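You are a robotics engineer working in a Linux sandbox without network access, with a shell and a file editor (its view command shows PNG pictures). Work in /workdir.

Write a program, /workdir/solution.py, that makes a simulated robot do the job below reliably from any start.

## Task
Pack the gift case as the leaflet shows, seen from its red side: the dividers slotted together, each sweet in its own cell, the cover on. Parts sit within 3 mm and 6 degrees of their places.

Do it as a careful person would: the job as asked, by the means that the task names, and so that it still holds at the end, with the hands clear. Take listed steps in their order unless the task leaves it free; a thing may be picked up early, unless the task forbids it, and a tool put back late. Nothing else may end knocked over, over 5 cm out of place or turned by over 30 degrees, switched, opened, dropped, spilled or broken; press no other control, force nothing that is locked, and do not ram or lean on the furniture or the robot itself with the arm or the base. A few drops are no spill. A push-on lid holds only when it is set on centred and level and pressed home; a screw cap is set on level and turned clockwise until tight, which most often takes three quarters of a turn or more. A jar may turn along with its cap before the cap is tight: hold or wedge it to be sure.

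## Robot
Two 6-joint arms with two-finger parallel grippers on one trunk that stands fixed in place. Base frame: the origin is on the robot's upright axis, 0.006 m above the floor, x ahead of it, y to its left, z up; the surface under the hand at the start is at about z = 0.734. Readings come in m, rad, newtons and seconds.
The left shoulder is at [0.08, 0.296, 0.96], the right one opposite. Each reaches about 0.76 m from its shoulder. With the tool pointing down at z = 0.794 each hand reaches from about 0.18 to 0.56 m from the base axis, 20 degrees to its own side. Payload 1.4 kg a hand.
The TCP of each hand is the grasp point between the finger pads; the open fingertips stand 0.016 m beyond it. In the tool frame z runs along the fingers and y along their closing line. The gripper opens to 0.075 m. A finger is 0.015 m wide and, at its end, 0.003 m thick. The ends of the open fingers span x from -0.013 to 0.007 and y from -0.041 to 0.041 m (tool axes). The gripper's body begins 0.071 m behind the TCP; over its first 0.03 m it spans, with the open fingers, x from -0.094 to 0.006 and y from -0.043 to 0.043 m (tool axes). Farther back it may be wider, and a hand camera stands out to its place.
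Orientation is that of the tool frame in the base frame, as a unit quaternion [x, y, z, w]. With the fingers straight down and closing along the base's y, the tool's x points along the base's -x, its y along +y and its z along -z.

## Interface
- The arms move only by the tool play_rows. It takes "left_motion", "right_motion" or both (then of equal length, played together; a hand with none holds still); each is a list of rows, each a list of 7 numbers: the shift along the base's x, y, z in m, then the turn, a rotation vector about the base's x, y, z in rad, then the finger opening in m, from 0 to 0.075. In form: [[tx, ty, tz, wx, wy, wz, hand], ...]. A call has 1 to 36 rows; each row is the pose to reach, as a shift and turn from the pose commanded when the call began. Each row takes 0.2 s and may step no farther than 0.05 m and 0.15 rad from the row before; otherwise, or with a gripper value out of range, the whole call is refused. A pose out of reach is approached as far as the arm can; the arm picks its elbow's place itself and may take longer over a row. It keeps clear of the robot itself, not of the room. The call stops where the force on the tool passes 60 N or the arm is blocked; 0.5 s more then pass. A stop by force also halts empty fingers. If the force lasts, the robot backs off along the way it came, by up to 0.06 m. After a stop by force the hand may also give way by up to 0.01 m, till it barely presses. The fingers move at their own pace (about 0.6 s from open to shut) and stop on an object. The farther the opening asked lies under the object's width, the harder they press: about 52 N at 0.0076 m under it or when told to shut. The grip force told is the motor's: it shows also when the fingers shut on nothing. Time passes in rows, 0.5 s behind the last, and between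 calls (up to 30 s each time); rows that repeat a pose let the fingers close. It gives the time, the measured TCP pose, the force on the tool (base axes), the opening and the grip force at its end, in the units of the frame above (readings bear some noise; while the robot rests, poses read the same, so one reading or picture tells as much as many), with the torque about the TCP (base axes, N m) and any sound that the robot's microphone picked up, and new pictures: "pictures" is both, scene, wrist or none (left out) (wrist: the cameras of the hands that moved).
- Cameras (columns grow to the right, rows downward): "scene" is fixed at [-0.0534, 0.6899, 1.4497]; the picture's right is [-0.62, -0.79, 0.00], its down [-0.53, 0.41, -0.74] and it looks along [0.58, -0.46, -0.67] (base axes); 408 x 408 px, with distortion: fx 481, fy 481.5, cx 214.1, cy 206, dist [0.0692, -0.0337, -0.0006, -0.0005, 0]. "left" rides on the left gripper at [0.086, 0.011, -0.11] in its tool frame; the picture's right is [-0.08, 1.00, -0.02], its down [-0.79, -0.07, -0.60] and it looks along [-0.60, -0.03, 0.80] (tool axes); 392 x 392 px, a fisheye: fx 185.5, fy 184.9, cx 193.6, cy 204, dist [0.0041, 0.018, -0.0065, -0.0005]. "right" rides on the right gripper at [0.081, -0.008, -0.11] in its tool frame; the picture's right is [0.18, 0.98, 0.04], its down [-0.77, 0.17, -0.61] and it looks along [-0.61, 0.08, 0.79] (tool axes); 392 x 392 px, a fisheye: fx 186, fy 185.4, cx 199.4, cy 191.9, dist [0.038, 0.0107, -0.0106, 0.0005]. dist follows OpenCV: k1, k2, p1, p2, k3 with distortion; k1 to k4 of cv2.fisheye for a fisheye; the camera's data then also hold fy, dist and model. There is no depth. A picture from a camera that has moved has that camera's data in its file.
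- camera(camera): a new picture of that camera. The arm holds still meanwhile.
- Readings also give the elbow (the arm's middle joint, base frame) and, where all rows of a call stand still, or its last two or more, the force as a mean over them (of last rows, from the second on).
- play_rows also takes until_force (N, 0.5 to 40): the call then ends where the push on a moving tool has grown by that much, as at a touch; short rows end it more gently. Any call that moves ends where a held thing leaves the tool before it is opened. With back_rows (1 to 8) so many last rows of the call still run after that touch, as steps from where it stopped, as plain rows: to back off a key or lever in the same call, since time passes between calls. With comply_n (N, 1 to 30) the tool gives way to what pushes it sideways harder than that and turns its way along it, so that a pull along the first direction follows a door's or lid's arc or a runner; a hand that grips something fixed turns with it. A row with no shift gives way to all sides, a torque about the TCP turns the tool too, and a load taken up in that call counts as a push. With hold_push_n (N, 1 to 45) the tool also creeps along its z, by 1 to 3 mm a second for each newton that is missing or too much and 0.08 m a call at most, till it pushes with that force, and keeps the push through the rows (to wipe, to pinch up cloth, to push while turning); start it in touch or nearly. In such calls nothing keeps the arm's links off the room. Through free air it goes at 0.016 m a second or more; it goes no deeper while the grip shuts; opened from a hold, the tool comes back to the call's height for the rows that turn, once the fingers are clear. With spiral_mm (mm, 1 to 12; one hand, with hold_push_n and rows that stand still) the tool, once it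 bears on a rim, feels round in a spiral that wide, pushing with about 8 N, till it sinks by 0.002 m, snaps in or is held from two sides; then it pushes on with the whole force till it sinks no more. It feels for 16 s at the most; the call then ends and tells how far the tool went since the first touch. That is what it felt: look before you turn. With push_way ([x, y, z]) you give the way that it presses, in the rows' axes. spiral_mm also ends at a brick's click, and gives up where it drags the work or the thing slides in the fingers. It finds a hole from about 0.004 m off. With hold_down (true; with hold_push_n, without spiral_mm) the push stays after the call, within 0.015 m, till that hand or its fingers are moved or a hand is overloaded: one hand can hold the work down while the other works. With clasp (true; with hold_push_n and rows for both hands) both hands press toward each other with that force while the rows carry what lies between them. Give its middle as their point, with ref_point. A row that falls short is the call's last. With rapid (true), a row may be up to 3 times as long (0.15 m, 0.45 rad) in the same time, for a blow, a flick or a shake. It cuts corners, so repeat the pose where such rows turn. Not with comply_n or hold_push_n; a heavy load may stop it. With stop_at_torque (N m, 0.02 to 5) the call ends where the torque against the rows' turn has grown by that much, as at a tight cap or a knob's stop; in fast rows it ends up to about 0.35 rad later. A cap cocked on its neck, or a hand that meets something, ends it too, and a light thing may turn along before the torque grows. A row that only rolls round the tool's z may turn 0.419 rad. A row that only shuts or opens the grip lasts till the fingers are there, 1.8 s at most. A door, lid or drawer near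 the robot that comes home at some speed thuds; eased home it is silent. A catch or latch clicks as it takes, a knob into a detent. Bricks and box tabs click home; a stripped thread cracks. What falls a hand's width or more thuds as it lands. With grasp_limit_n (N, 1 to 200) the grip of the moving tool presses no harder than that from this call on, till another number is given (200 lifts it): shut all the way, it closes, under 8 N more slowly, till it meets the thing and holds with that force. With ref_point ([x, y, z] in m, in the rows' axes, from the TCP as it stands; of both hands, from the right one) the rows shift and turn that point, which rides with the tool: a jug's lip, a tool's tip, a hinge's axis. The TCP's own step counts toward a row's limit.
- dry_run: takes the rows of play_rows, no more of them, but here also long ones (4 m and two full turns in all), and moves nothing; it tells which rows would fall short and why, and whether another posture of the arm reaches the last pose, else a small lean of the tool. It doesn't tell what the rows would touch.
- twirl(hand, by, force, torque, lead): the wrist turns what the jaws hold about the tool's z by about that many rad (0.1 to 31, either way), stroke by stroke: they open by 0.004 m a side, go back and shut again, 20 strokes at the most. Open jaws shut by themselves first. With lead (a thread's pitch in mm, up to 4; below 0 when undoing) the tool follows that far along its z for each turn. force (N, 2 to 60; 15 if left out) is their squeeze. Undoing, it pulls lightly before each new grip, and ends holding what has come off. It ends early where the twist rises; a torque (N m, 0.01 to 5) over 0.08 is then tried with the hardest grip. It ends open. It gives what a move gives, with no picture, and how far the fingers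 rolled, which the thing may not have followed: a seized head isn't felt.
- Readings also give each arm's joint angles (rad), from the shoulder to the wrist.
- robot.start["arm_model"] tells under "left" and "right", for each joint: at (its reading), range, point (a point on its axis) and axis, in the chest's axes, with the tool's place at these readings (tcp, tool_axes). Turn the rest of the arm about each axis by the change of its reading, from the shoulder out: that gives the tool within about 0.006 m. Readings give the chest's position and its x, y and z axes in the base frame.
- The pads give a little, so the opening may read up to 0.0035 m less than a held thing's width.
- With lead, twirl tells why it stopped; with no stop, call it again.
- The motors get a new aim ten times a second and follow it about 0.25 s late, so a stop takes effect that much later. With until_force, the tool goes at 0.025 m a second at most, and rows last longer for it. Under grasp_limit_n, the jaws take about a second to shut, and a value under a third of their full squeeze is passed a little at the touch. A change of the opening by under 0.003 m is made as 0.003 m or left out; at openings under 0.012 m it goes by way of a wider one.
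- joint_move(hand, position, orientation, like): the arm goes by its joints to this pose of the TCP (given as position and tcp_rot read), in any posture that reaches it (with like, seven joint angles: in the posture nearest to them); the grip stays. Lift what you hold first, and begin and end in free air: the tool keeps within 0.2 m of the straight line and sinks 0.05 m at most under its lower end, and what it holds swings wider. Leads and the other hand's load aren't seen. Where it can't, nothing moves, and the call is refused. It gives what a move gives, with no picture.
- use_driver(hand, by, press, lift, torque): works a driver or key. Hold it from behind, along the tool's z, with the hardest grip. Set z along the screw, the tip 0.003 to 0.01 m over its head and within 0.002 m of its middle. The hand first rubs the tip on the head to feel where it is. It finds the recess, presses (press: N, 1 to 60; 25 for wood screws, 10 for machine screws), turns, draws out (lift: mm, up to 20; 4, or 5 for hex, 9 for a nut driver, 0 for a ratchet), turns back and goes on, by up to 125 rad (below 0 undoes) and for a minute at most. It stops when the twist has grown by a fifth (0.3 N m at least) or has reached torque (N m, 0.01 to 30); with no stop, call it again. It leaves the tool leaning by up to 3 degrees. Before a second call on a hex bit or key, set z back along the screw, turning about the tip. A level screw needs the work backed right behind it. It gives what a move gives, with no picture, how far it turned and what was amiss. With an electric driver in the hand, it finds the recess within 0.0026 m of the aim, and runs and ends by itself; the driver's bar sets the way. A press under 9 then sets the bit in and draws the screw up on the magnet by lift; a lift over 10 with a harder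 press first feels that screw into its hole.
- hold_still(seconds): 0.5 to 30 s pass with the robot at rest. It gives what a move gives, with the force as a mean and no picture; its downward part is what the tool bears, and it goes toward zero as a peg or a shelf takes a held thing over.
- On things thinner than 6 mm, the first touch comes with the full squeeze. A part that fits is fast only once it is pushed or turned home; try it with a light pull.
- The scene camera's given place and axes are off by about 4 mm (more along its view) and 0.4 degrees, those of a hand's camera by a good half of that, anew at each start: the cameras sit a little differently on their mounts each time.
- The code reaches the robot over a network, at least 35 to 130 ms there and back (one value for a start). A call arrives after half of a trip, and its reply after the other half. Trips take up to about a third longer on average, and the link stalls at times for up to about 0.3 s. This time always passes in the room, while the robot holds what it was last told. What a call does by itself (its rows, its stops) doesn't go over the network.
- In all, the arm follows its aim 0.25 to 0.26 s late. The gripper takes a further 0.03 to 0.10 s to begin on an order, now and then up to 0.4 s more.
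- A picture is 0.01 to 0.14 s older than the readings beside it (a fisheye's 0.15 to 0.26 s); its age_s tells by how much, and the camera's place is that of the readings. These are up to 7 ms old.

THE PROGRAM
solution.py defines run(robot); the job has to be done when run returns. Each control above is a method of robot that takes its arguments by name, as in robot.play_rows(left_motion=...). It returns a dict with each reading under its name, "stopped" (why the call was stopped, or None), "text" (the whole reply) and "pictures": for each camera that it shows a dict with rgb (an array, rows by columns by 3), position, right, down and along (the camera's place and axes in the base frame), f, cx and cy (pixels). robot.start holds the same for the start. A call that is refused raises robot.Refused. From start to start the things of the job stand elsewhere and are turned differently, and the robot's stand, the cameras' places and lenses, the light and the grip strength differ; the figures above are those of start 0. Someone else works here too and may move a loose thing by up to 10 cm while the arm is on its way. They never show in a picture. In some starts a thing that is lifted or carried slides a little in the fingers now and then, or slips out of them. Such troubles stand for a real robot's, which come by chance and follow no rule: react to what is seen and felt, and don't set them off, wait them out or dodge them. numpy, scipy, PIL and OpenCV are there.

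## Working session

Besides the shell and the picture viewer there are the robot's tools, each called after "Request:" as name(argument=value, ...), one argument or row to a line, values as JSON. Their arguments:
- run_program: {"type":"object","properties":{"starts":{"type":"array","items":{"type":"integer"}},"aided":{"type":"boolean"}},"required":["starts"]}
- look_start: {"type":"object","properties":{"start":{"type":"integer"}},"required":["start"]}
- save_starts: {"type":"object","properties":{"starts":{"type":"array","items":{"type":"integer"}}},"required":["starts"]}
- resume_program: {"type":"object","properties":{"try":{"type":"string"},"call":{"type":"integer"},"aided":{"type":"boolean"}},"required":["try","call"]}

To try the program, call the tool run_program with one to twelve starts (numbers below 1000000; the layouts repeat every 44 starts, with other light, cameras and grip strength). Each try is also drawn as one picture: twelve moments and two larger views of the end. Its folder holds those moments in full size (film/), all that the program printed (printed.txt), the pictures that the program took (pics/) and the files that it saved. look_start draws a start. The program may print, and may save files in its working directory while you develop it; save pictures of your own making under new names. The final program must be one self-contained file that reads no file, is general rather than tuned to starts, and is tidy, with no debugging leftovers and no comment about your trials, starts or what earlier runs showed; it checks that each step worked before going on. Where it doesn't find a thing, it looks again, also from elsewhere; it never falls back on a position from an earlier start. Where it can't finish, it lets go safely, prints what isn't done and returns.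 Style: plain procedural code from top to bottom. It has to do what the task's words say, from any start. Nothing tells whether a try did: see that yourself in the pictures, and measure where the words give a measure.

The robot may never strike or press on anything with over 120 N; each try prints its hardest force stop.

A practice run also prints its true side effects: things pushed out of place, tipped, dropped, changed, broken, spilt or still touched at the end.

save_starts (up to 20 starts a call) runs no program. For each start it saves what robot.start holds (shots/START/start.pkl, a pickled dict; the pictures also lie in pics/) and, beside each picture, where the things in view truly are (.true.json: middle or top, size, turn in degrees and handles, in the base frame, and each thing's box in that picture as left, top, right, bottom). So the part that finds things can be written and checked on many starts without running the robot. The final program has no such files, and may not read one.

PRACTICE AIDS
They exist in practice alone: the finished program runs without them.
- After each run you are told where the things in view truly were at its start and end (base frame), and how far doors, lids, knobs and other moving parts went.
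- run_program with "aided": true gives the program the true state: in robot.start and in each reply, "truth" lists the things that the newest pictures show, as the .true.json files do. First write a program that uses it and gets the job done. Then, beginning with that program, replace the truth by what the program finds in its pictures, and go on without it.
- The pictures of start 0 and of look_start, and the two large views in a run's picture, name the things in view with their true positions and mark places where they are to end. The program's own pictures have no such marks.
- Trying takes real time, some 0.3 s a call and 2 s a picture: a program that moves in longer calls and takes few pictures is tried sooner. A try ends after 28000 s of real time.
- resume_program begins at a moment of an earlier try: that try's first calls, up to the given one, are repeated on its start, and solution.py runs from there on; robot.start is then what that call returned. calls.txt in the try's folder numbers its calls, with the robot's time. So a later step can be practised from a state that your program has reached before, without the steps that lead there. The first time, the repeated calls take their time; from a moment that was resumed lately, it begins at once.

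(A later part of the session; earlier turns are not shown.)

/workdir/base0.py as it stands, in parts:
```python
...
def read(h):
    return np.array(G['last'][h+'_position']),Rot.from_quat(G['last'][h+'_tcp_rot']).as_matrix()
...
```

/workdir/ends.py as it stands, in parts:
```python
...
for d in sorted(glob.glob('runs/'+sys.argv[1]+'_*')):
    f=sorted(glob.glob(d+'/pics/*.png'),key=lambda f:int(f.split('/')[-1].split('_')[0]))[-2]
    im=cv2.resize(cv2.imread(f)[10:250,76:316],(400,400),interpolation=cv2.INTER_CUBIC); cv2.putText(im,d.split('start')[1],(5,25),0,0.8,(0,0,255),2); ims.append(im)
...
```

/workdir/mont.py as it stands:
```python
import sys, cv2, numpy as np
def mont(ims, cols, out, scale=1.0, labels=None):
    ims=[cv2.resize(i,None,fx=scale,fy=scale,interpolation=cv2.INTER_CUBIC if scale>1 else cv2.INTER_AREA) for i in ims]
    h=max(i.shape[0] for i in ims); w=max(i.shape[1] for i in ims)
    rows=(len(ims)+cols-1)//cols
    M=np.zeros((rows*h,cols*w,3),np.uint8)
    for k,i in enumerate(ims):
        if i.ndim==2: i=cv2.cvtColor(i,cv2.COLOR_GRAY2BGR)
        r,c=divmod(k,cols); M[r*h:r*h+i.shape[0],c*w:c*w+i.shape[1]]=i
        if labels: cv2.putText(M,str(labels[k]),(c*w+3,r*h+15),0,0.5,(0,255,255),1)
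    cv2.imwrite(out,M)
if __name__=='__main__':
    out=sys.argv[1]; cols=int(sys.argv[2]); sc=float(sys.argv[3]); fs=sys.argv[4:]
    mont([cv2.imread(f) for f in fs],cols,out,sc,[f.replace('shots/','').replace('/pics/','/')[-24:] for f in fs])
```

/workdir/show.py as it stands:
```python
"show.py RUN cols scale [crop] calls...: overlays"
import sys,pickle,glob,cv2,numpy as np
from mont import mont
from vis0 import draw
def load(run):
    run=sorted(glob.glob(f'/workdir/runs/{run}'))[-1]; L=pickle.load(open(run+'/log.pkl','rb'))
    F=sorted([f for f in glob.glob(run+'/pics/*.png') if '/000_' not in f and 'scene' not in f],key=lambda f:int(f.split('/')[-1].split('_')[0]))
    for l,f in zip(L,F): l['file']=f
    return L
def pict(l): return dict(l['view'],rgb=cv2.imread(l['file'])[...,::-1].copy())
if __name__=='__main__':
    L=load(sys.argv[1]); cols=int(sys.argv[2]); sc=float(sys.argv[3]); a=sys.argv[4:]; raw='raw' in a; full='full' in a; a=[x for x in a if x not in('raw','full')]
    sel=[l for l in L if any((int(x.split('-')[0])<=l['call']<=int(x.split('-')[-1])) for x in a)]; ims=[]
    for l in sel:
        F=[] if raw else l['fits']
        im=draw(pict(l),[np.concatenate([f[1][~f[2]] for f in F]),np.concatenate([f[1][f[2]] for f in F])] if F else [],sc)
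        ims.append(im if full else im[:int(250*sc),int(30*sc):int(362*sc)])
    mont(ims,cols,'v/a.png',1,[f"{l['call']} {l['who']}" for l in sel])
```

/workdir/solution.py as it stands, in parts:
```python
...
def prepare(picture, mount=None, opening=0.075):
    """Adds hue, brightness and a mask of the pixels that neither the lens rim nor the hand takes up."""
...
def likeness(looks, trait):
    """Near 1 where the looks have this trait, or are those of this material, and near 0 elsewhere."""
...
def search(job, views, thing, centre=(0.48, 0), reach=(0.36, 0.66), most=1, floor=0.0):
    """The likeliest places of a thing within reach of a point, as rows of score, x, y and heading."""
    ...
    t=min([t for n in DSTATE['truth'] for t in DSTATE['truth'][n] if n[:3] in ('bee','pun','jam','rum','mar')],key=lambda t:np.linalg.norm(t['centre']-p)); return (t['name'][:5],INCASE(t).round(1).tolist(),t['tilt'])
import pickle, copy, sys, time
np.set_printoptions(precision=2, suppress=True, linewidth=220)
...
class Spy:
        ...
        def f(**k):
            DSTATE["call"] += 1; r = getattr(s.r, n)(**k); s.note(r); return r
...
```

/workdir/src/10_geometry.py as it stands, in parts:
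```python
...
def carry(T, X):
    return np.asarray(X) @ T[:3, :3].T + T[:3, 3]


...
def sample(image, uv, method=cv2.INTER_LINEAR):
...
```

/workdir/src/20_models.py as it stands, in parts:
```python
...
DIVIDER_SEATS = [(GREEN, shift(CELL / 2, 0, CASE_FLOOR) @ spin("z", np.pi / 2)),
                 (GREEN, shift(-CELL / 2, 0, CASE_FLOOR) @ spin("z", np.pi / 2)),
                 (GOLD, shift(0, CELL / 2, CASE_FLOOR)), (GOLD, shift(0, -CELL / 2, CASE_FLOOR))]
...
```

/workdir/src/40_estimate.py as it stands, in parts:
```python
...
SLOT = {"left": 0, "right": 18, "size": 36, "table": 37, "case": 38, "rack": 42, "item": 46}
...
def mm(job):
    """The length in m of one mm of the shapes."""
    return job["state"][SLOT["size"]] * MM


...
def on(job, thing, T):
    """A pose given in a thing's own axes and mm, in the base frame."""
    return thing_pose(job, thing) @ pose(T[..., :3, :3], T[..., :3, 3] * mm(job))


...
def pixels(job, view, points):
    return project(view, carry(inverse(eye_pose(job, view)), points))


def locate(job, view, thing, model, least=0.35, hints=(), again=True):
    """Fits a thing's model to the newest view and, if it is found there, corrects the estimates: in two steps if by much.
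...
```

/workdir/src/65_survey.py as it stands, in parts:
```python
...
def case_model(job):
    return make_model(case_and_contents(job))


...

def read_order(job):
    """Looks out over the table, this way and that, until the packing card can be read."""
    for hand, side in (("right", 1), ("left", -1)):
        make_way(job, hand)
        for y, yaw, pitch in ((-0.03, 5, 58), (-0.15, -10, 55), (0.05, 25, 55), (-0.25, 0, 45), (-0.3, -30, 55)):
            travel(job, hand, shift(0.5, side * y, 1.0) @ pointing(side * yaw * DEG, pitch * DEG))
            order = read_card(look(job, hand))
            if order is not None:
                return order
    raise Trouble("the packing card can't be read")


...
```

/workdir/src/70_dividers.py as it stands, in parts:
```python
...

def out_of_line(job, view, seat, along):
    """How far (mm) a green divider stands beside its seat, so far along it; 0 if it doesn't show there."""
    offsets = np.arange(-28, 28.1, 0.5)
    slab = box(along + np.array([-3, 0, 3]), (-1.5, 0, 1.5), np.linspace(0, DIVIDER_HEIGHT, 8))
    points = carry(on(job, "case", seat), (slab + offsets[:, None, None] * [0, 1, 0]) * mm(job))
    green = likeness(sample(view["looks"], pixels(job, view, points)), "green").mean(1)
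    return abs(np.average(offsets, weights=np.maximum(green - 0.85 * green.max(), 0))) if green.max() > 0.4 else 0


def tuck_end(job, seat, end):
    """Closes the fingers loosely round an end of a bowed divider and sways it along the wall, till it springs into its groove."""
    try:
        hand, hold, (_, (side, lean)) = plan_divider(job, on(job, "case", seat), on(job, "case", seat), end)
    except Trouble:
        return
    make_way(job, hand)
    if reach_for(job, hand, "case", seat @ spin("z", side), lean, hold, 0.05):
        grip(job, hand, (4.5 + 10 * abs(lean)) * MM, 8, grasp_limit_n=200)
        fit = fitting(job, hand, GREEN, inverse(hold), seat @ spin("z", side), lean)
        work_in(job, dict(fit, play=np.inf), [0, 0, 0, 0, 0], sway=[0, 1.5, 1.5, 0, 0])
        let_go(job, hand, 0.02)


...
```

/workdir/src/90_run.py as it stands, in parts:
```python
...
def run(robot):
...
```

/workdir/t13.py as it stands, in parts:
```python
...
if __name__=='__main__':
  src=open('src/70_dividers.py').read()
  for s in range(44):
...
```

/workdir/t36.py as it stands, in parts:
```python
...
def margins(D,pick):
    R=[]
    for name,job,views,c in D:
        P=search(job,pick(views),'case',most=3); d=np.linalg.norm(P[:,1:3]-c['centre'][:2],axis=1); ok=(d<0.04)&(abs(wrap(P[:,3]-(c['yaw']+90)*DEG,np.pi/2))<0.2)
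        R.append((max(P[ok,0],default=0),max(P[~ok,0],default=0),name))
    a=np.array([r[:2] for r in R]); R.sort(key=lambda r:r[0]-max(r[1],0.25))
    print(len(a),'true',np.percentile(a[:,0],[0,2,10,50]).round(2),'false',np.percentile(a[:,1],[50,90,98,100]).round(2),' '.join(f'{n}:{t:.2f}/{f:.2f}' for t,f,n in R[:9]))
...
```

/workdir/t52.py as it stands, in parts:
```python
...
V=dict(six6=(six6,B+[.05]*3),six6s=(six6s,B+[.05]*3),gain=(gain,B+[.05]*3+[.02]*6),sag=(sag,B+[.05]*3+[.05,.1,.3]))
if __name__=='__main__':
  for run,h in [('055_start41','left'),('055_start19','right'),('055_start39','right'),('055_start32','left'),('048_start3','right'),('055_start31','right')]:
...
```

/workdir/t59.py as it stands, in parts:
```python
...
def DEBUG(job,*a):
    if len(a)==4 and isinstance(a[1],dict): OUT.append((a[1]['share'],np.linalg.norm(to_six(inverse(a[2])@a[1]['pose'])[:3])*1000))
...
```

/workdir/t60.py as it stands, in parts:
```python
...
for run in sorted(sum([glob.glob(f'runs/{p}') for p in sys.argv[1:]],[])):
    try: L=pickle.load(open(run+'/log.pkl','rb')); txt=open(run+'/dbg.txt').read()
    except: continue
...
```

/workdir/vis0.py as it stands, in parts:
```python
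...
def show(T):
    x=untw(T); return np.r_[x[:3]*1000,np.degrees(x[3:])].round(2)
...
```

Request:
run_program(
  starts=[236,239,233],
  aided=true,
)

```text
start 236: the program ran to its end; ended at 90 s after 32 calls; force stops 0; side effects: none; picture: runs/061_start236/film.png
truly, at the start (base frame, m): green divider middle [0.301, -0.204, 0.75], turned -96.0 degrees; gold divider middle [0.361, -0.21, 0.75], turned -96.0 degrees; green divider middle [0.331, -0.207, 0.75], turned -96.0 degrees; gold divider middle [0.39, -0.212, 0.75], turned -96.0 degrees; beehive sweet middle [0.42, 0.403, 0.753], turned 17.0 degrees; punch cake middle [0.435, 0.283, 0.751], turned 60.0 degrees; jam biscuit middle [0.366, 0.408, 0.749], turned 9.0 degrees; rum ball middle [0.359, 0.264, 0.752], turned 25.0 degrees; marzipan dome middle [0.507, 0.241, 0.752], turned 111.0 degrees; punch cake middle [0.363, 0.346, 0.751], turned 147.0 degrees; jam biscuit middle [0.425, 0.342, 0.749], turned 96.0 degrees; rum ball middle [0.483, 0.376, 0.752], turned -142.0 degrees; beehive sweet middle [0.489, 0.32, 0.753], turned 28.0 degrees; clear cover middle [0.628, -0.275, 0.758], turned -79.0 degrees; sweets tray middle [0.431, 0.326, 0.738], turned -88.0 degrees; divider rack middle [0.346, -0.208, 0.74], turned -96.0 degrees
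truly, at the end (base frame, m): green divider middle [0.301, -0.204, 0.75], turned -96.0 degrees; gold divider middle [0.361, -0.21, 0.75], turned -96.0 degrees; green divider middle [0.331, -0.207, 0.75], turned -96.0 degrees; gold divider middle [0.39, -0.212, 0.75], turned -96.0 degrees; punch cake middle [0.435, 0.283, 0.751], turned 60.0 degrees; rum ball middle [0.359, 0.264, 0.752], turned 25.0 degrees; marzipan dome middle [0.507, 0.241, 0.752], turned 111.0 degrees; punch cake middle [0.363, 0.346, 0.751], turned 147.0 degrees; clear cover middle [0.628, -0.275, 0.758], turned -79.0 degrees; sweets tray middle [0.431, 0.326, 0.738], turned -88.0 degrees; divider rack middle [0.346, -0.208, 0.74], turned -96.0 degrees
Stopped: a divider or its place is out of reach. Not done: green divider, green divider, gold divider, gold divider, back row of sweets, middle row of sweets, front row of sweets, last check of the packing, cover.

start 239: the program ran to its end; ended at 1597 s after 976 calls; force stops 0; side effects: none; picture: runs/061_start239/film.png
truly, at the start (base frame, m): green divider middle [0.343, -0.287, 0.766], turned -119.0 degrees; gold divider middle [0.398, -0.318, 0.766], turned -119.0 degrees; green divider middle [0.371, -0.302, 0.766], turned -119.0 degrees; gold divider middle [0.426, -0.333, 0.766], turned -119.0 degrees; beehive sweet middle [0.542, 0.154, 0.769], turned -74.0 degrees; punch cake middle [0.57, 0.261, 0.767], turned 129.0 degrees; jam biscuit middle [0.419, 0.327, 0.765], turned 53.0 degrees; rum ball middle [0.554, 0.307, 0.768], turned 139.0 degrees; marzipan dome middle [0.475, 0.25, 0.768], turned 39.0 degrees; punch cake middle [0.412, 0.259, 0.767], turned 23.0 degrees; jam biscuit middle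 [0.443, 0.162, 0.765], turned 113.0 degrees; rum ball middle [0.491, 0.338, 0.768], turned -111.0 degrees; beehive sweet middle [0.492, 0.151, 0.769], turned 38.0 degrees; clear cover middle [0.637, -0.335, 0.774], turned -118.0 degrees; divider rack middle [0.385, -0.31, 0.755], turned -119.0 degrees; gift case middle [0.516, -0.046, 0.763], turned -86.0 degrees
truly, at the end (base frame, m): green divider middle [0.547, -0.044, 0.765], turned 94.0 degrees; gold divider middle [0.515, -0.016, 0.765], turned -177.0 degrees; green divider middle [0.487, -0.047, 0.765], turned -86.0 degrees; gold divider middle [0.519, -0.075, 0.765], turned -177.0 degrees; beehive sweet middle [0.463, -0.109, 0.77], turned -96.0 degrees; punch cake middle [0.522, -0.104, 0.769], turned 123.0 degrees; jam biscuit middle [0.453, 0.01, 0.767], turned 4.0 degrees; rum ball middle [0.514, 0.013, 0.77], turned 94.0 degrees; marzipan dome middle [0.518, -0.047, 0.769], turned 11.0 degrees; punch cake middle [0.577, -0.041, 0.769], turned -39.0 degrees; jam biscuit middle [0.581, -0.101, 0.767], turned 82.0 degrees; rum ball middle [0.458, -0.049, 0.77], turned -155.0 degrees; beehive sweet middle [0.574, 0.018, 0.77], turned -8.0 degrees; clear cover middle [0.516, -0.044, 0.794], turned -86.0 degrees; divider rack middle [0.384, -0.31, 0.755], turned -119.0 degrees; sweets tray middle [0.494, 0.244, 0.753], turned -91.0 degrees

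start 233: the program ran to its end; ended at 1237 s after 740 calls; force stops 0; side effects: none; picture: runs/061_start233/film.png
truly, at the start (base frame, m): green divider middle [0.357, -0.186, 0.752], turned -90.0 degrees; gold divider middle [0.417, -0.187, 0.752], turned -90.0 degrees; green divider middle [0.387, -0.186, 0.752], turned -90.0 degrees; gold divider middle [0.447, -0.187, 0.752], turned -90.0 degrees; beehive sweet middle [0.371, 0.348, 0.755], turned -26.0 degrees; punch cake middle [0.502, 0.27, 0.753], turned -22.0 degrees; jam biscuit middle [0.42, 0.35, 0.751], turned 172.0 degrees; rum ball middle [0.501, 0.371, 0.754], turned -128.0 degrees; marzipan dome middle [0.481, 0.426, 0.754], turned -153.0 degrees; punch cake middle [0.433, 0.268, 0.753], turned 71.0 degrees; jam biscuit middle [0.368, 0.285, 0.751], turned 166.0 degrees; rum ball middle [0.439, 0.403, 0.754], turned 94.0 degrees; beehive sweet middle [0.363, 0.408, 0.755], turned -115.0 degrees; clear cover middle [0.594, -0.222, 0.759], turned -112.0 degrees; divider rack middle [0.402, -0.187, 0.742], turned -90.0 degrees; gift case middle [0.505, 0.074, 0.749], turned -87.0 degrees
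truly, at the end (base frame, m): green divider middle [0.532, 0.076, 0.751], turned -86.0 degrees; gold divider middle [0.502, 0.103, 0.751], turned 3.0 degrees; green divider middle [0.476, 0.074, 0.751], turned -86.0 degrees; gold divider middle [0.506, 0.047, 0.751], turned -177.0 degrees; beehive sweet middle [0.452, 0.017, 0.756], turned -78.0 degrees; punch cake middle [0.56, 0.079, 0.754], turned -59.0 degrees; jam biscuit middle [0.446, 0.128, 0.752], turned 165.0 degrees; rum ball middle [0.447, 0.072, 0.755], turned -173.0 degrees; marzipan dome middle [0.505, 0.075, 0.755], turned 155.0 degrees; punch cake middle [0.507, 0.019, 0.754], turned 41.0 degrees; jam biscuit middle [0.563, 0.023, 0.752], turned 136.0 degrees; rum ball middle [0.501, 0.131, 0.755], turned 78.0 degrees; beehive sweet middle [0.557, 0.135, 0.756], turned -168.0 degrees; clear cover middle [0.503, 0.075, 0.778], turned -87.0 degrees; sweets tray middle [0.43, 0.355, 0.74], turned -93.0 degrees; divider rack middle [0.403, -0.187, 0.742], turned -89.0 degrees
```

```bash
cd /workdir && cat t59.py | head -30; cat > t63.py <<'E'
import pickle,sys,cv2,glob,numpy as np
exec(open('solution.py').read().split('import pickle')[0].replace('DEBUG(','(lambda *a:0)('))
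def load(d):
    L=pickle.load(open(d+'/log.pkl','rb'))
    fs=[f for f in sorted(glob.glob(d+'/pics/*.png'),key=lambda f:int(f.split('/')[-1].split('_')[0])) if '/000_' not in f]
    return L,fs
def vw(L,fs,i):
    e=L[i]; v=dict(e['view'],rgb=cv2.imread(fs[i])[...,::-1].copy()); a=e['job'][v['hand']]
    return prepare(v,a['mount'],a['width'])
if __name__=='__main__':
    L,fs=load('runs/061_start236'); job=L[-1]['job']; V=[vw(L,fs,i) for i in range(6)]
    print(search(job,V,'rack',most=4))
    from mont import mont
    mont([(255*likeness(v['looks'],'warm')).astype(np.uint8) for v in V],6,'v/a.png',0.6)
E
python3 t63.py
```

```text
"replay surveys. usage: t59.py 'prefixes' [a=>b ...]"
import sys,glob,pickle,os
os.environ['OMP_NUM_THREADS']=os.environ['OPENBLAS_NUM_THREADS']='1'
for f in sorted(glob.glob('src/[0-9]*.py')):
    s=open(f).read()
    for a in sys.argv[2:]:
        if '=>' in a: s=s.replace(*a.split('=>'))
    exec(compile(s,f,'exec'))
import show
from multiprocessing import Pool
np.set_printoptions(precision=1,suppress=True,linewidth=200)
OUT=[]; SIX=lambda T:0
def DEBUG(job,*a):
    if len(a)==4 and isinstance(a[1],dict): OUT.append((a[1]['share'],np.linalg.norm(to_six(inverse(a[2])@a[1]['pose'])[:3])*1000))
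def one(run):
    global look_at
    try: L=show.load(run); L=[l for l in L if not l['job'].get('sweets')]
    except Exception as e: return None
    class R: start=pickle.load(open(f'shots/{int(run.split("start")[1])}/start.pkl','rb'))
    job=begin(R); job.update(packed=set(), sweets=[], racked={}, visited=[]); OUT.clear()
    def vw(l):
        h=l['view']['hand']; r={}
        for g in HANDS:
            T=tool_at(job[g]['links'],l['job'][g]['joints']); r.update({g+'_position':T[:3,3],g+'_tcp_rot':Rotation.from_matrix(T[:3,:3]).as_quat(),g+'_grip_width':l['job'][g]['width'],g+'_gripper_force':0})
        note_readings(job,r); return prepare(show.pict(l),job[h]['mount'],job[h]['width'])
    if [l['who'] for l in L[:7]]!=['look_round']*6+['look_at']: return None
    views=[vw(l) for l in L[:6]]
    for h in HANDS: calibrate_mount(job,h,views)
    near={h:[l for l in L[6:] if l['who']=='look_at' and l['view']['hand']==h][:3] for h in HANDS}
    if min(map(len,near.values()))<3: return None
[[ 0.74104621  0.7283493  -0.6543807   1.50098316]
 [ 0.66559863  0.6534503  -0.65043864  1.43116999]
 [ 0.65443399  0.47605795 -0.63467043  1.50098316]
 [ 0.62827125  0.57855131 -0.64255454  1.43116999]]
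```

View /workdir/v/a.png

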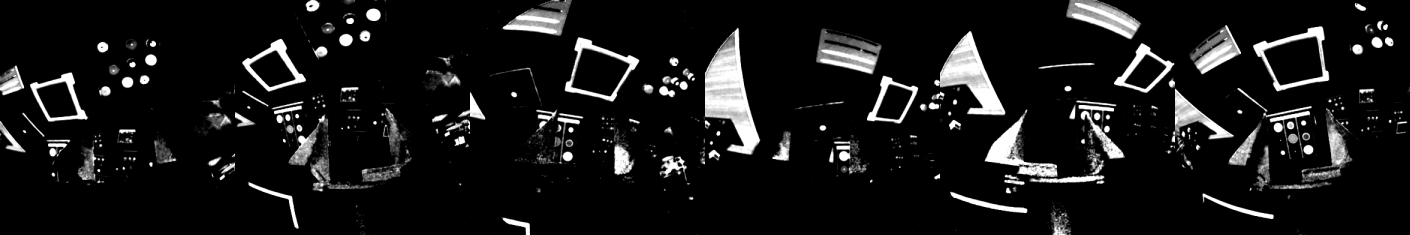

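```bash
cd /workdir && python3 - <<'E'
import cv2
from mont import mont
P='runs/060_start239/pics/'
mont([cv2.imread(P+'101_right.png')[60:280,30:290],cv2.imread(P+'118_right.png')[0:220,50:310],cv2.imread(P+'125_left.png')[80:300,80:340]],3,'v/a.png',2)
E
sed -n 72,104p runs/060_start239/calls.txt | tr '\n' ';'; echo; grep -v "  mv\|  fit" runs/061_start239/dbg.txt | sed -n '/STEP green/,/STEP gold/p' | cut -c1-150 | head -60
```

```text
72 172.7 s play_rows;73 175.3 s play_rows;74 175.4 s camera;75 177.7 s play_rows;76 179.7 s play_rows;77 183.5 s play_rows;78 186.1 s play_rows;79 186.2 s camera;80 188.4 s play_rows;81 189.7 s play_rows;82 190.7 s play_rows;83 197.4 s play_rows;84 204.2 s play_rows;85 206.2 s play_rows;86 207.5 s play_rows;87 208.7 s play_rows;88 210.7 s play_rows;89 211.9 s play_rows;90 213.7 s play_rows;91 216.3 s play_rows;92 220.1 s play_rows;93 220.2 s camera;94 227.6 s play_rows;95 232.0 s play_rows;96 236.2 s play_rows;97 236.3 s camera;98 238.4 s play_rows;99 238.5 s camera;100 240.5 s play_rows;101 241.5 s play_rows;102 242.5 s play_rows;103 243.6 s play_rows;104 244.6 s play_rows;
[31] STEP green divider
[31] plan right 3.625 [  59.72    0.     28.06   -0.   -170.01   -0.  ] [  0.   0. 180.   0.]
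[33] find rack 0.7368 0.3914 -0.3079 -0.4538
[33] slots {0: 4, 1: 4, 2: 5, 3: 5}
[33] plan right 3.65 [  59.75    0.     28.07   -0.   -170.01   -0.  ] [  0.   0. 180.   0.]
[46] try
[47]   off [-5.    0.    0.   25.46 37.46] [0 0 0 0 0] 0 [-6.99 -3.79 -2.22 29.53 39.51]
[48] now [-5.    0.    0.   25.46 37.46] [0 0 0 0 0] 0.1803 [-5.18  1.8   1.33 27.42 38.85]
[52] now [-4.78 -1.2  -1.33 12.25 27.61]
[53]   off [ 0.    0.    0.   13.46 27.46] [0.  1.8 0.6 0.  0. ] 0.1803 [ 4.1   4.93  3.3  14.92 26.85]
[54] now [ 0.    0.    0.   13.46 27.46] [0.  1.8 0.6 0.  0. ] -0.06664 [ 5.36  0.96 -0.53 18.36 29.43]
[55] now [ 0.5   0.    0.   13.46 19.46] [0.  0.  1.8 0.  0. ] -0.06664 [ 5.31  2.8   0.56 10.05 15.25]
[55] result True [('green', [24, 1, 27], 2)]
[56] now [0.   0.   0.   5.65 5.65] [0. 0. 0. 0. 0.] -0.06664 [-1.1   1.8   1.36 -1.49  0.91]
[61] ends [0.6  0.06 0.14] [('green', [28, 0, 15], 0)]
[63] inspect 0.849 [-0.01 -0.07 -2.97 -0.59 -0.55  0.02] [('green', [28, 0, 15], 0)]
[65] inspect 0.7429 [-0.39 -0.18 -0.84 -2.15  0.12 -0.04] [('green', [28, 0, 15], 0)]
[65] STEP green divider
[65] plan right 2.523 [-58.43   0.    28.28   0.   175.01   0.  ] [0. 0. 0. 0.]
[67] find rack 0.7537 0.3899 -0.3093 -0.4538
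[67] slots {1: 4, 2: 5, 3: 5}
[67] plan right 2.524 [-58.42   0.    28.27   0.   175.01   0.  ] [0. 0. 0. 0.]
[80] try
[81] now [-5.    0.    0.   25.48 37.48] [0 0 0 0 0] 0 [-4.25 -1.34 -1.5  28.74 38.88]
[85] now [-3.74  0.11  0.03 11.64 27.57]
[86]   off [ 0.    0.    0.   13.48 27.48] [0.  1.8 0.6 0.  0. ] 0 [ 2.83 -3.61 -2.75 13.65 25.66]
[87] now [ 0.    0.    0.   13.48 27.48] [0.  1.8 0.6 0.  0. ] 0.1906 [ 3.32 -0.38 -0.12 13.79 25.97]
[88]   off [ 0.5   0.    0.   13.48 19.48] [0.  0.  1.8 0.  0. ] 0.1906 [ 5.33  6.71  3.56  8.53 13.13]
[89]   off [ 0.5   0.    0.   13.48 19.48] [0.  0.  1.8 0.  0. ] -0.1175 [ 4.47  2.88  1.79  8.87 13.02]
[90] now [ 0.5   0.    0.   13.48 19.48] [0.  0.  1.8 0.  0. ] -0.2575 [ 3.8   0.46  0.1   8.86 13.89]
[90] result True [('green', [27, -1, 15], 0), ('green', [-25, 1, 26], 2)]
[91] now [0.   0.   0.   4.38 4.38] [0. 0. 0. 0. 0.] -0.2575 [ 0.08 -1.58 -1.2  -1.23  0.46]
[96] ends [0.27 0.12 0.55 0.75 0.51 1.11] [('green', [27, 0, 15], 0), ('green', [-28, -1, 15], 0)]
[98] inspect 0.8558 [ 0.12 -0.89  1.26 -0.83  0.55  0.16] [('green', [27, 0, 15], 0), ('green', [-28, -1, 15], 0)]
[100] inspect 0.7607 [-0.57 -1.48 -1.16 -2.23 -0.02  0.2 ] [('green', [27, 0, 15], 0), ('green', [-28, -1, 15], 0)]
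[100] STEP gold divider
```

View /workdir/v/a.png

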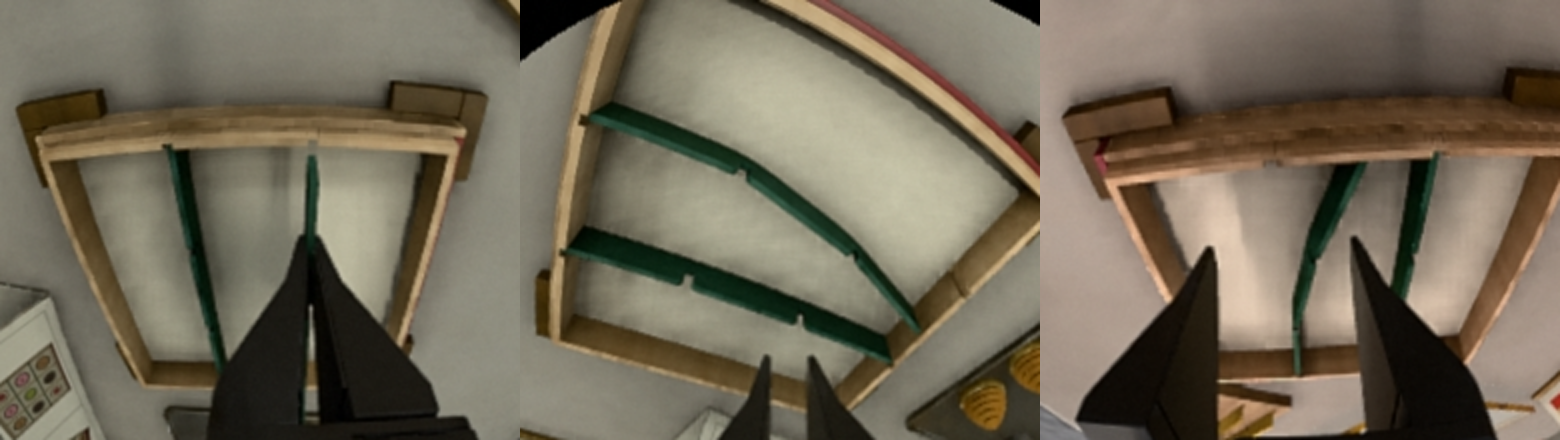

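```bash
cd /workdir && cat > t64.py <<'E'
import glob,re,sys,numpy as np
n=0
for f in sorted(glob.glob('runs/'+sys.argv[1]+'_*/dbg.txt')):
    out=[];step=''
    for l in open(f):
        if '] STEP' in l: step=l.split()[2][:2]
        m=re.match(r'\[(\d+)\] ends \[(.*?)\]',l)
        if m:
            v=np.array(m[2].split(),float); n+=step=='gr'
            if v.max()>2.7: out.append(f'{step}{m[1]}:{v.round().astype(int).tolist()}'.replace(' ',''))
    if out: print(f[5:-8],*out)
print(n)
E
python3 t64.py '0[45]?'
```

```text
051_start26 93:[0,0,0,10,2,4]
052_start11 67:[10,3,3]
053_start19 163:[1,1,1,5,3,2]
054_start6 124:[1,1,1,4,4,2]
055_start17 gr65:[9,2,4]
055_start19 gr60:[6,0,2]
055_start33 go150:[1,1,1,4,5,2]
055_start39 gr101:[1,0,1,6,0,2]
055_start41 gr61:[4,16,2] gr112:[13,3,17] gr129:[11,3,7] gr141:[12,3,11]
057_start60 gr99:[0,1,0,10,2,5]
057_start77 gr101:[0,0,0,9,4,2]
058_start133 gr60:[6,1,4]
058_start137 gr106:[0,0,0,12,2,10] gr119:[0,0,0,10,2,5] gr131:[0,0,0,10,2,5] go209:[0,1,0,3,6,1]
058_start139 gr100:[0,0,0,10,5,2] gr112:[0,0,0,9,3,2] gr128:[0,1,0,11,5,3] gr141:[0,0,1,7,1,2] go310:[0,1,0,4,6,2] go322:[0,1,0,6,1,10] go334:[0,0,0,6,1,12]
058_start141 gr93:[0,0,1,7,2,1]
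058_start143 gr97:[0,0,0,12,3,9]
95
```

```bash
cd /workdir && cat > t65.py <<'E'
import glob,re,sys,numpy as np
R=[]
for f in sorted(glob.glob('runs/'+sys.argv[1]+'_*/dbg.txt')):
    step='';cur=None
    for l in open(f):
        if '] STEP' in l: step=l.split()[2][:2]
        if step!='gr': continue
        m=re.match(r'\[(\d+)\] plan (\w+) \S+ \[(.*?)\] \[(.*?)\]',l)
        if m: h=np.array(m[3].split(),float); w=np.array(m[4].split(),float); plan=(m[2][0],int(np.sign(h[0]*np.cos(np.radians(w[2])))),int(np.sign(h[0])),int(w[3]))
        if '] try' in l: cur=[];p=plan
        m=re.match(r'\[(\d+)\] +(now|off) (.*)\[(.*?)\]$',l)
        if m and cur is not None:
            n=np.array(m[4].split(),float); k='s' if not m[3] else {-5:'',0.5:'T'}.get(float(m[3][1:].split()[0]),'L')
            if k: cur.append(k+','.join('%d'%round(x) for x in n[:3]))
        if '] result' in l and cur is not None: cur.append('|')
        m=re.match(r'\[(\d+)\] ends \[(.*?)\]',l)
        if m and cur is not None:
            v=np.array(m[2].split(),float)[-3:]; R.append((v.max()>2.7,f[5:-8].replace('_start','_'),p,v.round().astype(int).tolist(),' '.join(cur))); cur=None
from collections import Counter
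print(Counter((r[2][2],bool(r[0])) for r in R))
for r in R:
    if r[0]: print(*r[1:])
print()
for r in [r for r in R if not r[0]][-14:]: print(*r[1:])
E
python3 t65.py '05[5-8]' | cut -c1-190
```

```text
Counter({(-1, False): 46, (1, False): 18, (-1, True): 7, (1, True): 5})
055_17 ('r', -1, -1, 0) [9, 2, 4] s-4,-1,-1 L4,-2,-3 L2,2,1 T4,6,4 T4,2,1 T4,-1,-2 | L1,-3,-3 L0,-2,-2
055_19 ('r', -1, 1, 0) [6, 0, 2] s-5,0,0 L4,1,0 T4,5,3 T3,-1,-1 | L0,0,0
055_39 ('r', -1, 1, 0) [6, 0, 2] s-6,0,1 L4,-1,-1 T6,2,0 | L-2,5,4 L-1,0,0
055_41 ('r', -1, -1, 0) [4, 16, 2] s-5,0,-1 L7,-1,-2 T7,6,3 T6,0,-1 | L-1,-1,0
055_41 ('l', 1, 1, 0) [13, 3, 17] s-4,0,0 L5,-4,-2 L7,3,4 L5,-1,0 T3,-3,-2 T2,-2,-1 | L-2,1,0
057_60 ('r', -1, -1, 0) [10, 2, 5] s-5,0,0 L4,-3,-2 L4,0,0 T4,4,1 T4,3,2 T3,1,0 | L0,-1,-1
057_77 ('l', 1, -1, 0) [9, 4, 2] s-5,0,0 L3,-3,-2 L5,1,2 T4,-3,-3 T4,1,1 | L2,3,3 L2,1,2 L2,1,2 L2,2,3 L2,2,3 L1,0,1
058_133 ('r', -1, 1, 0) [6, 1, 4] s-5,1,1 L2,0,0 T5,5,3 T4,-1,-1 | L0,-4,-3 L1,-2,-2
058_137 ('l', 1, 1, 0) [12, 2, 10] s-6,-1,-1 L3,-4,-2 L4,-1,1 T4,3,3 T3,3,3 T3,0,1 L3,-6,-5 L3,-2,-1 T2,-2,-2 T1,0,0 | L-1,3,2 L-1,2,2 L-1,1,0 L-1,0,-1
058_139 ('l', 1, -1, 0) [10, 5, 2] s-4,2,1 L4,-5,-3 L6,1,2 T5,-3,-2 T5,0,1 | L1,3,3 L1,0,2 L1,0,1 L1,2,3 L1,2,3 L1,1,3 L1,1,2
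058_141 ('r', -1, -1, 0) [7, 2, 1] s-6,0,1 L3,-2,-1 T5,3,1 T3,2,1 | L0,0,0 L0,0,0
058_143 ('l', 1, -1, 0) [12, 3, 9] s-5,1,0 L3,-2,0 T5,-2,-2 T3,-1,-1 | L1,-1,-1 L0,-1,-1

058_135 ('r', -1, 1, 0) [0, 1, 0] s-5,0,0 L5,-1,0 T4,4,2 T3,2,1 | L-2,0,1
058_135 ('r', -1, -1, 0) [0, 0, 1] s-6,0,1 L3,2,1 T4,5,3 T3,2,1 T3,1,0 | L-1,-1,-1
058_137 ('l', 1, -1, 0) [1, 0, 0] s-5,1,1 L6,-1,1 T5,-3,-2 T4,-1,0 | L-2,-1,-1
058_139 ('l', 1, -1, 4) [1, 0, 0] s-4,1,0 L2,-1,-2 T5,-2,-3 T4,-1,-1 | L2,0,1
058_141 ('r', -1, 1, 0) [0, 1, 1] s-6,0,0 L3,1,1 T5,4,1 T4,1,1 | L-2,1,1
058_143 ('l', 1, -1, 0) [0, 0, 0] s-4,0,0 L4,-5,-4 L5,-1,-1 T4,-1,0 | L1,-1,-1 L1,-2,-2 L1,0,0
058_145 ('l', 1, -1, 0) [1, 1, 0] s-6,0,0 L4,-6,-4 L6,2,2 L5,-1,0 T3,0,0 | L-1,-2,-1 L-1,-1,0
058_145 ('l', 1, -1, 0) [0, 1, 0] s-5,-1,0 L3,-3,-2 L5,1,2 T4,-2,-1 | L-1,0,0 L-1,0,0
058_146 ('r', -1, 1, 0) [1, 1, 0] s-6,0,1 L4,4,3 L6,0,0 T4,1,-1 | L-1,0,0
058_146 ('r', -1, -1, 0) [1, 1, 1] s-5,0,0 L3,-1,-2 T4,4,3 T3,1,0 | L-1,-1,-1
058_150 ('r', -1, 1, 7) [1, 1, 1] s-4,0,0 L1,0,1 T4,0,1 | L1,-1,-1
058_150 ('r', -1, 1, 0) [1, 1, 0] s-5,0,0 L4,0,0 T5,2,1 | L0,2,2 L-1,0,1
058_152 ('r', -1, -1, 0) [0, 0, 0] s-5,0,-1 L3,0,-1 T4,3,1 T4,2,0 | L0,0,1
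058_152 ('r', -1, -1, 0) [0, 0, 0] s-5,-1,0 L5,-3,-3 L4,0,0 T6,4,2 T5,2,1 | L0,2,1 L0,1,1
```

```bash
cd /workdir && cat > t66.py <<'E'
from t63 import *
import json
L,fs=load('runs/061_start239')
i=[k for k,l in enumerate(L) if l['call']==96][0]; job=L[i]['job']
j=json.load(open('runs/060_start239/pics/118_right.json'))
v=dict(L[i]['view'],rgb=cv2.imread('runs/060_start239/pics/118_right.png')[...,::-1].copy()); v=prepare(v,job['right']['mount'],0.013)
k=SLOT['case']+np.arange(4); job['doubt'][k,k]+=np.square([0.004,0.004,0.002,0.01])
print(locate(job,v,'case',case_model(job)))
seat=DIVIDER_SEATS[1][1]; out=[]
for z in (0,20.2):
    y,x=np.mgrid[-70:70:0.3,-100:100:0.3]; P=carry(on(job,'case',seat),np.stack([x,y,0*x+z],-1)*mm(job))
    im=sample(v['image'],pixels(job,v,P),cv2.INTER_CUBIC).clip(0,255).astype(np.uint8)[...,::-1].copy()
    for a in (-82.9,82.9): im[::4,int((a+100)/0.3)]=(0,0,255)
    im[int(70/0.3),::4]=(0,0,255); out.append(im)
cv2.imwrite('v/a.png',np.hstack(out))
src=open('src/70_dividers.py').read(); exec(src[src.index('def out_of_line'):src.index('def tuck_end')].replace('-28, 28.1','-44, 44.1'))
print([out_of_line(job,v,seat,a) for a in (-75,-54,0,54,75)])
E
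python3 t66.py
```

```text
True
[np.float64(0.10822983461448808), np.float64(0.32548294592565097), np.float64(6.73543550752506), np.float64(21.958047764553264), np.float64(29.73382686204178)]
```

View /workdir/v/a.png

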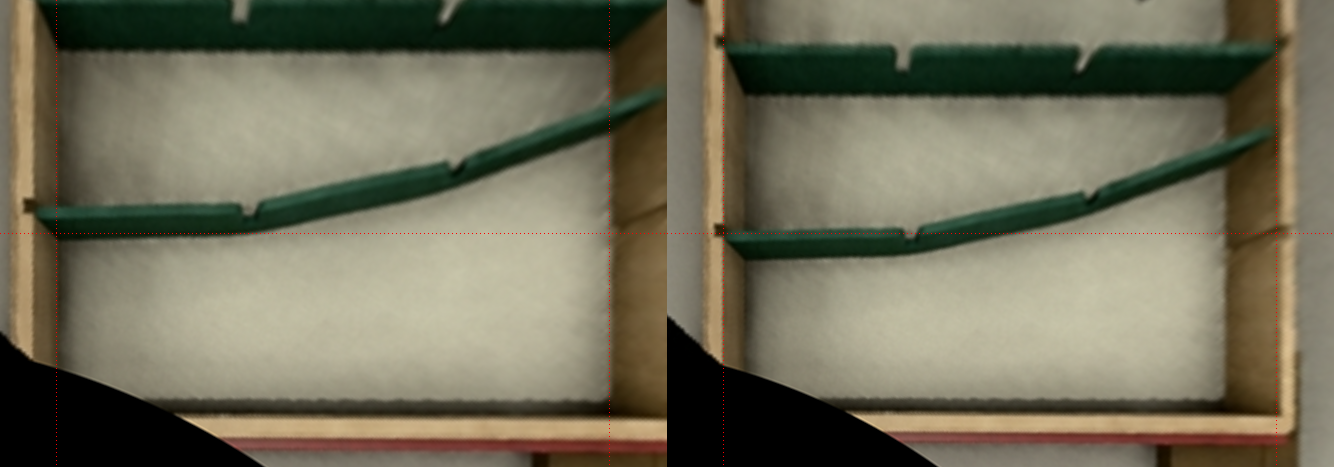

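```bash
cd /workdir && cat > t67.py <<'E'
import glob,re,sys,numpy as np
n=0
for f in sorted(glob.glob('runs/'+sys.argv[1]+'_*/dbg.txt')):
    step='';prev=''
    for l in open(f):
        if '] STEP' in l: step=l.split()[2]; n+=step=='cover'
        if ' mv ' in l:
            if 'left the tool' in l or 'thud' in l: print(f[5:-8],step,re.sub(r' lag.*?F \[.*?\]','',l)[:110].strip(),'| prev',re.search(r'\] +mv \w \S+ (\[.*?\])',prev)[1])
            prev=l
print(n)
E
python3 t67.py '0[456]?' | tr -s ' ' | awk '$2=="cover"||$2=="green"||$2=="gold"||NF==1' | cut -c1-210; python3 t67.py '0[456]?' | awk '{print $2}' | sort | uniq -c; sed -n '664,690p' runs/060_start233/calls.txt | tr '\n' ';'
```

```text
57
      1 
      1 [84]
      4 back
      7 front
664 1099.8 s camera;665 1101.7 s play_rows;666 1101.8 s camera;667 1103.1 s play_rows;668 1104.1 s play_rows;669 1105.0 s play_rows;670 1106.0 s play_rows;671 1107.0 s play_rows;672 1110.2 s play_rows;673 1113.0 s play_rows;674 1116.4 s play_rows;675 1119.3 s play_rows;676 1120.4 s hold_still;677 1121.4 s hold_still;678 1122.5 s hold_still;679 1123.6 s hold_still;680 1124.6 s hold_still;681 1125.8 s play_rows;682 1127.6 s play_rows;683 1130.4 s play_rows;684 1131.5 s joint_move;685 1138.7 s play_rows;686 1139.5 s joint_move;687 1146.1 s play_rows;688 1146.2 s camera;689 1153.5 s play_rows;690 1160.9 s play_rows;
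```

```bash
cd /workdir && python3 t67.py '0??' 2>&1 | tr -s ' ' | sed 's/the held thing//; s/left the tool.*|/|/; s/ mv / /' | cut -c1-135 | tail -42
```

```text
015_start21 [303] l glide<run [480.2 158.5 796.3] w 0.0065 0 stopped in row 4 (left hand):  left the to | prev [479.2 157.7 785. ]
022_start0 middle [314] l grip<seize [339.4 323.2 760.6] w 0.0291 0.1 stopped in row 8 (left hand):  left the | prev [339.2 323.8 761.7
022_start36 middle [273] l travel<put_sweet [593.3 16.4 819. ] w 0.0278 0.1 stopped in row 14 (left hand):  l | prev [491.4 302.4 810.5
022_start36 front [450] l glide<rise [452.1 359.5 805.9] w 0.0012 0.2 stopped in row 14 (left hand):  left th | prev [453.8 360. 761.5]
036_start0 back [358] l grip<pinch [477.5 284.5 759.6] w 0.0317 0 stopped in row 2 (left hand):  left the t | prev [476.7 284.6 759.2]
036_start0 back [390] l grip<pinch [477.5 284.5 759.5] w 0.0301 0.3 stopped in row 2 (left hand):  left the | prev [477.5 284.5 759.5]
036_start0 middle [590] l grip<pinch [366.8 273.4 760.3] w 0.032 0.2 stopped in row 2 (left hand):  left the | prev [366.4 273.1 760.2]
036_start0 middle [641] l grip<pinch [338.2 324. 760.1] w 0.033 1.2 stopped in row 2 (left hand):  left the | prev [338. 324.1 760.1]
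036_start0 last [1086] l steer<put_sweet [536.6 140.2 761.8] w 0.0323 48.7 stopped in row 1 (left hand):  l | prev [535.5 140.6 759.7]
036_start2 back [375] l grip<pinch [522. 359.6 772.8] w 0.033 0.1 stopped in row 2 (left hand):  left the | prev [521.8 359.3 772.8]
036_start2 middle [776] l grip<pinch [579.5 21.3 778.2] w 0.0334 1.5 stopped in row 2 (left hand):  left the | prev [579.3 21.4 778.2]
036_start2 middle [901] l grip<pinch [580.8 72.7 784.1] w 0.033 48.9 stopped in row 2 (left hand):  left the | prev [579.1 73.7 781.9]
036_start20 back [285] l grip<pinch [498. 176.7 754.6] w 0.0302 1.1 stopped in row 2 (left hand):  left the | prev [497.3 177. 754.8]
036_start20 back [332] l grip<pinch [520.7 -60.3 756.4] w 0.0302 0.4 stopped in row 2 (left hand):  left the | prev [520.3 -59.8 756.4]
036_start20 middle [482] l grip<pinch [457.7 316.3 753.6] w 0.0316 1.5 stopped in row 2 (left hand):  left the | prev [457.5 316.6 753.
036_start25 back [307] l grip<pinch [497.6 138.3 769.5] w 0.032 3.4 stopped in row 2 (left hand):  left the | prev [497.5 138. 769.7]
036_start34 middle [423] l grip<pinch [655.3 116.7 766.7] w 0.0357 1.9 stopped in row 2 (left hand):  left the | prev [655.1 116.9 766.
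036_start34 middle [459] r grip<pinch [ 543.1 -115.8 770.5] w 0.0359 1.7 stopped in row 2 (right hand):  left | prev [ 543.8 -115.5 770
036_start34 middle [541] r grip<pinch [545.3 -58.6 768.8] w 0.0353 51.9 stopped in row 2 (right hand):  left t | prev [546.1 -58.8 768.
036_start36 middle [493] l glide<rise [610.2 245.6 799.2] w 0.0331 8.2 stopped in row 13 (left hand):  left th | prev [611.9 245.6 762.
036_start7 back [281] l grip<pinch [631.1 100.8 762.4] w 0.0346 1.1 stopped in row 2 (left hand):  left the | prev [629.8 101.3 760.4]
036_start7 middle [365] l grip<pinch [461.2 447.4 762.6] w 0.0346 0.9 stopped in row 2 (left hand):  left the | prev [461.2 447.4 762.6
036_start7 front [632] l grip<pinch [516.8 94.4 762. ] w 0.0357 48.9 stopped in row 2 (left hand):  left th | prev [516.1 95. 761.1]
036_start9 back [259] r glide<rise [489.7 95. 780. ] w 0.0346 0.1 stopped in row 7 (right hand):  left th | prev [491.6 96.7 767.7]
036_start9 back [303] r grip<pinch [489.7 93.9 765.6] w 0.0338 0.1 stopped in row 2 (right hand):  left th | prev [489.7 93.9 765.6]
036_start9 back [362] r grip<pinch [ 590.2 -118.8 767.4] w 0.0342 0.2 stopped in row 2 (right hand):  left | prev [ 589.5 -118.9 767.3]
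036_start9 back [378] r grip<pinch [ 590. -119.3 767.1] w 0.0334 0.6 stopped in row 2 (right hand):  left | prev [ 590. -119.3 767.1]
036_start9 back [394] r grip<pinch [ 590.1 -119.2 767.1] w 0.0328 1.1 stopped in row 2 (right hand):  left | prev [ 590. -119.3 767.1]
036_start9 front [828] r steer<put_sweet [ 478.5 -116.3 768.2] w 0.0354 49.1 stopped in row 2 (right hand): the held thin | prev [ 478.
041_start34 [84] l grip<pinch [477.8 160.5 768.4] w 0.035 0.9 stopped in row 2 (left hand):  left the t | prev [477.8 160.5 768.4]
042_start2 front [619] l steer<put_sweet [522.6 17.7 774.3] w 0.0334 4.9 stopped in row 1 (left hand):  lef | prev [523. 17.6 774.3]
046_start4 front [567] l glide<rise [495.3 213.5 811.9] w 0.0349 0.1 stopped in row 12 (left hand):  left th | prev [498.4 212.7 774.3]
046_start5 front [541] l travel<put_sweet [506.6 157.2 820.7] w 0.0376 4 stopped in row 13 (left hand):  lef | prev [408.1 384.2 812.6]
048_start3 back [246] r grip<pinch [565.9 -78.3 765.5] w 0.0333 5.6 stopped in row 2 (right hand):  left th | prev [565.4 -78.5 765.5]
055_start16 front [671] l grip<pinch [483.8 323.9 756.6] w 0.0348 5.6 stopped in row 2 (left hand):  left the | prev [483.8 323.9 756.6
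056_start39 back [707] l steer<put_sweet [587.8 48.1 776.4] w 0.034 5.7 stopped in row 1 (left hand):  left | prev [587.7 48.2 775.4]
057_start76 back [321] l grip<pinch [528.5 74. 767.2] w 0.0338 5.4 stopped in row 2 (left hand):  left the | prev [528.5 74.1 767.3]
058_start133 front [567] l grip<pinch [ 446.7 -105.2 762.7] w 0.0328 5.4 stopped in row 2 (left hand):  left | prev [ 446. -104.5 762.7
058_start134 back [317] r grip<pinch [632.6 -41.1 772.9] w 0.0337 4.9 stopped in row 2 (right hand):  left th | prev [632.6 -41.1 772.9
058_start141 front [728] l grip<pinch [559.3 204.4 771. ] w 0.0361 5.2 stopped in row 2 (left hand):  left the | prev [559.4 204.6 770.
058_start150 front [678] l grip<pinch [548. 290.8 758.8] w 0.0322 6.4 stopped in row 2 (left hand):  left the | prev [548.2 290.7 759.3
73
```

```bash
cd /workdir && cat > t68.py <<'E'
"survey search margins. usage: t68.py thing [a=>b ...]"
import sys,glob,pickle,os
os.environ['OMP_NUM_THREADS']=os.environ['OPENBLAS_NUM_THREADS']='1'
for f in sorted(glob.glob('src/[0-9]*.py')):
    s=open(f).read()
    for a in sys.argv[2:]:
        if '=>' in a: s=s.replace(*a.split('=>'))
    exec(compile(s,f,'exec'))
import show
from multiprocessing import Pool
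cv2.setNumThreads(1)
def DEBUG(*a): pass
def get(run):
    c='cache/sv_'+run+'.pkl'
    if not os.path.exists(c):
        try:
            L=show.load(run); e=[l for l in L if l['who']=='read_order'][0]; assert [l['who'] for l in L[:6]]==['look_round']*6
            T={}
            for l in L[:12]:
                for t in l['truth']: T.setdefault(t['name'],t)
            r=(e['job'],[show.pict(l) for l in L[:6]],T)
        except Exception as x: r=None
        pickle.dump(r,open(c,'wb'))
    return pickle.load(open(c,'rb'))
def one(run):
    r=get(run)
    if r is None or len(r[0]['state'])<50: return None
    job,P,T=r; job['state']=np.r_[job['state'][:42],np.zeros(20)]; V=[prepare(p,job[p['hand']]['mount'],0.075) for p in P]
    t=T.get({'rack':'divider rack','cover':'clear cover'}[sys.argv[1]])
    if not t: return None
    S=search(job,V,sys.argv[1],most=4); d=np.linalg.norm(S[:,1:3]-t['centre'][:2],axis=1)
    good=S[d<0.03,0].max(initial=0); bad=S[d>=0.08,0].max(initial=0)
    return round(good-bad,2).item(),round(good,2).item(),run.replace('start','')
if __name__=='__main__':
    runs={d.split('start')[1]:d[5:] for d in sorted(glob.glob('runs/0[3-9]?_start*')) if os.path.exists(d+'/log.pkl')}
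    R=sorted(r for r in Pool(2).map(one,list(runs.values())) if r)
    print(len(R),'median',np.median([r[:2] for r in R],0),'min good',min(r[1] for r in R),R[:6])
E
time python3 t68.py rack; python3 t68.py cover
python3 t68.py rack '("plain", 0.5, abs(out - 14) < 8)]=>("plain", 0.5, abs(out - 14) < 8), ("warm", -0.6, abs(out - 14) < 8)]'
python3 t68.py rack '("plain", 0.5, abs(out - 14) < 8)]=>("plain", 0.5, abs(out - 14) < 8), ("warm", -0.6, abs(out - 14) < 8)]' 'looks[..., 1] - 0.2) / 0.25=>looks[..., 1] - 0.15) / 0.2'
```

```text
55 median [0.25 0.87] min good 0.0 [(-0.74, 0.0, '061_236'), (0.09, 0.81, '048_22'), (0.09, 0.87, '058_143'), (0.11, 0.85, '057_60'), (0.12, 0.9, '058_145'), (0.14, 0.71, '048_15')]
55 median [0.7  0.83] min good 0.44 [(-0.2, 0.51, '058_132'), (-0.18, 0.55, '056_35'), (-0.04, 0.7, '048_28'), (0.16, 0.9, '046_5'), (0.2, 0.89, '058_152'), (0.22, 0.66, '042_0')]
55 median [0.43 0.85] min good 0.55 [(0.1, 0.55, '061_236'), (0.22, 0.63, '048_23'), (0.26, 0.64, '061_239'), (0.28, 0.86, '058_141'), (0.29, 0.69, '048_12'), (0.29, 0.81, '042_40')]
55 median [0.45 0.9 ] min good 0.75 [(0.32, 0.8, '042_40'), (0.33, 0.76, '055_17'), (0.33, 0.81, '058_132'), (0.35, 0.75, '042_0'), (0.35, 0.89, '058_141'), (0.36, 0.79, '061_236')]
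real	0m39.188s
user	1m5.004s
sys	0m2.695s
```

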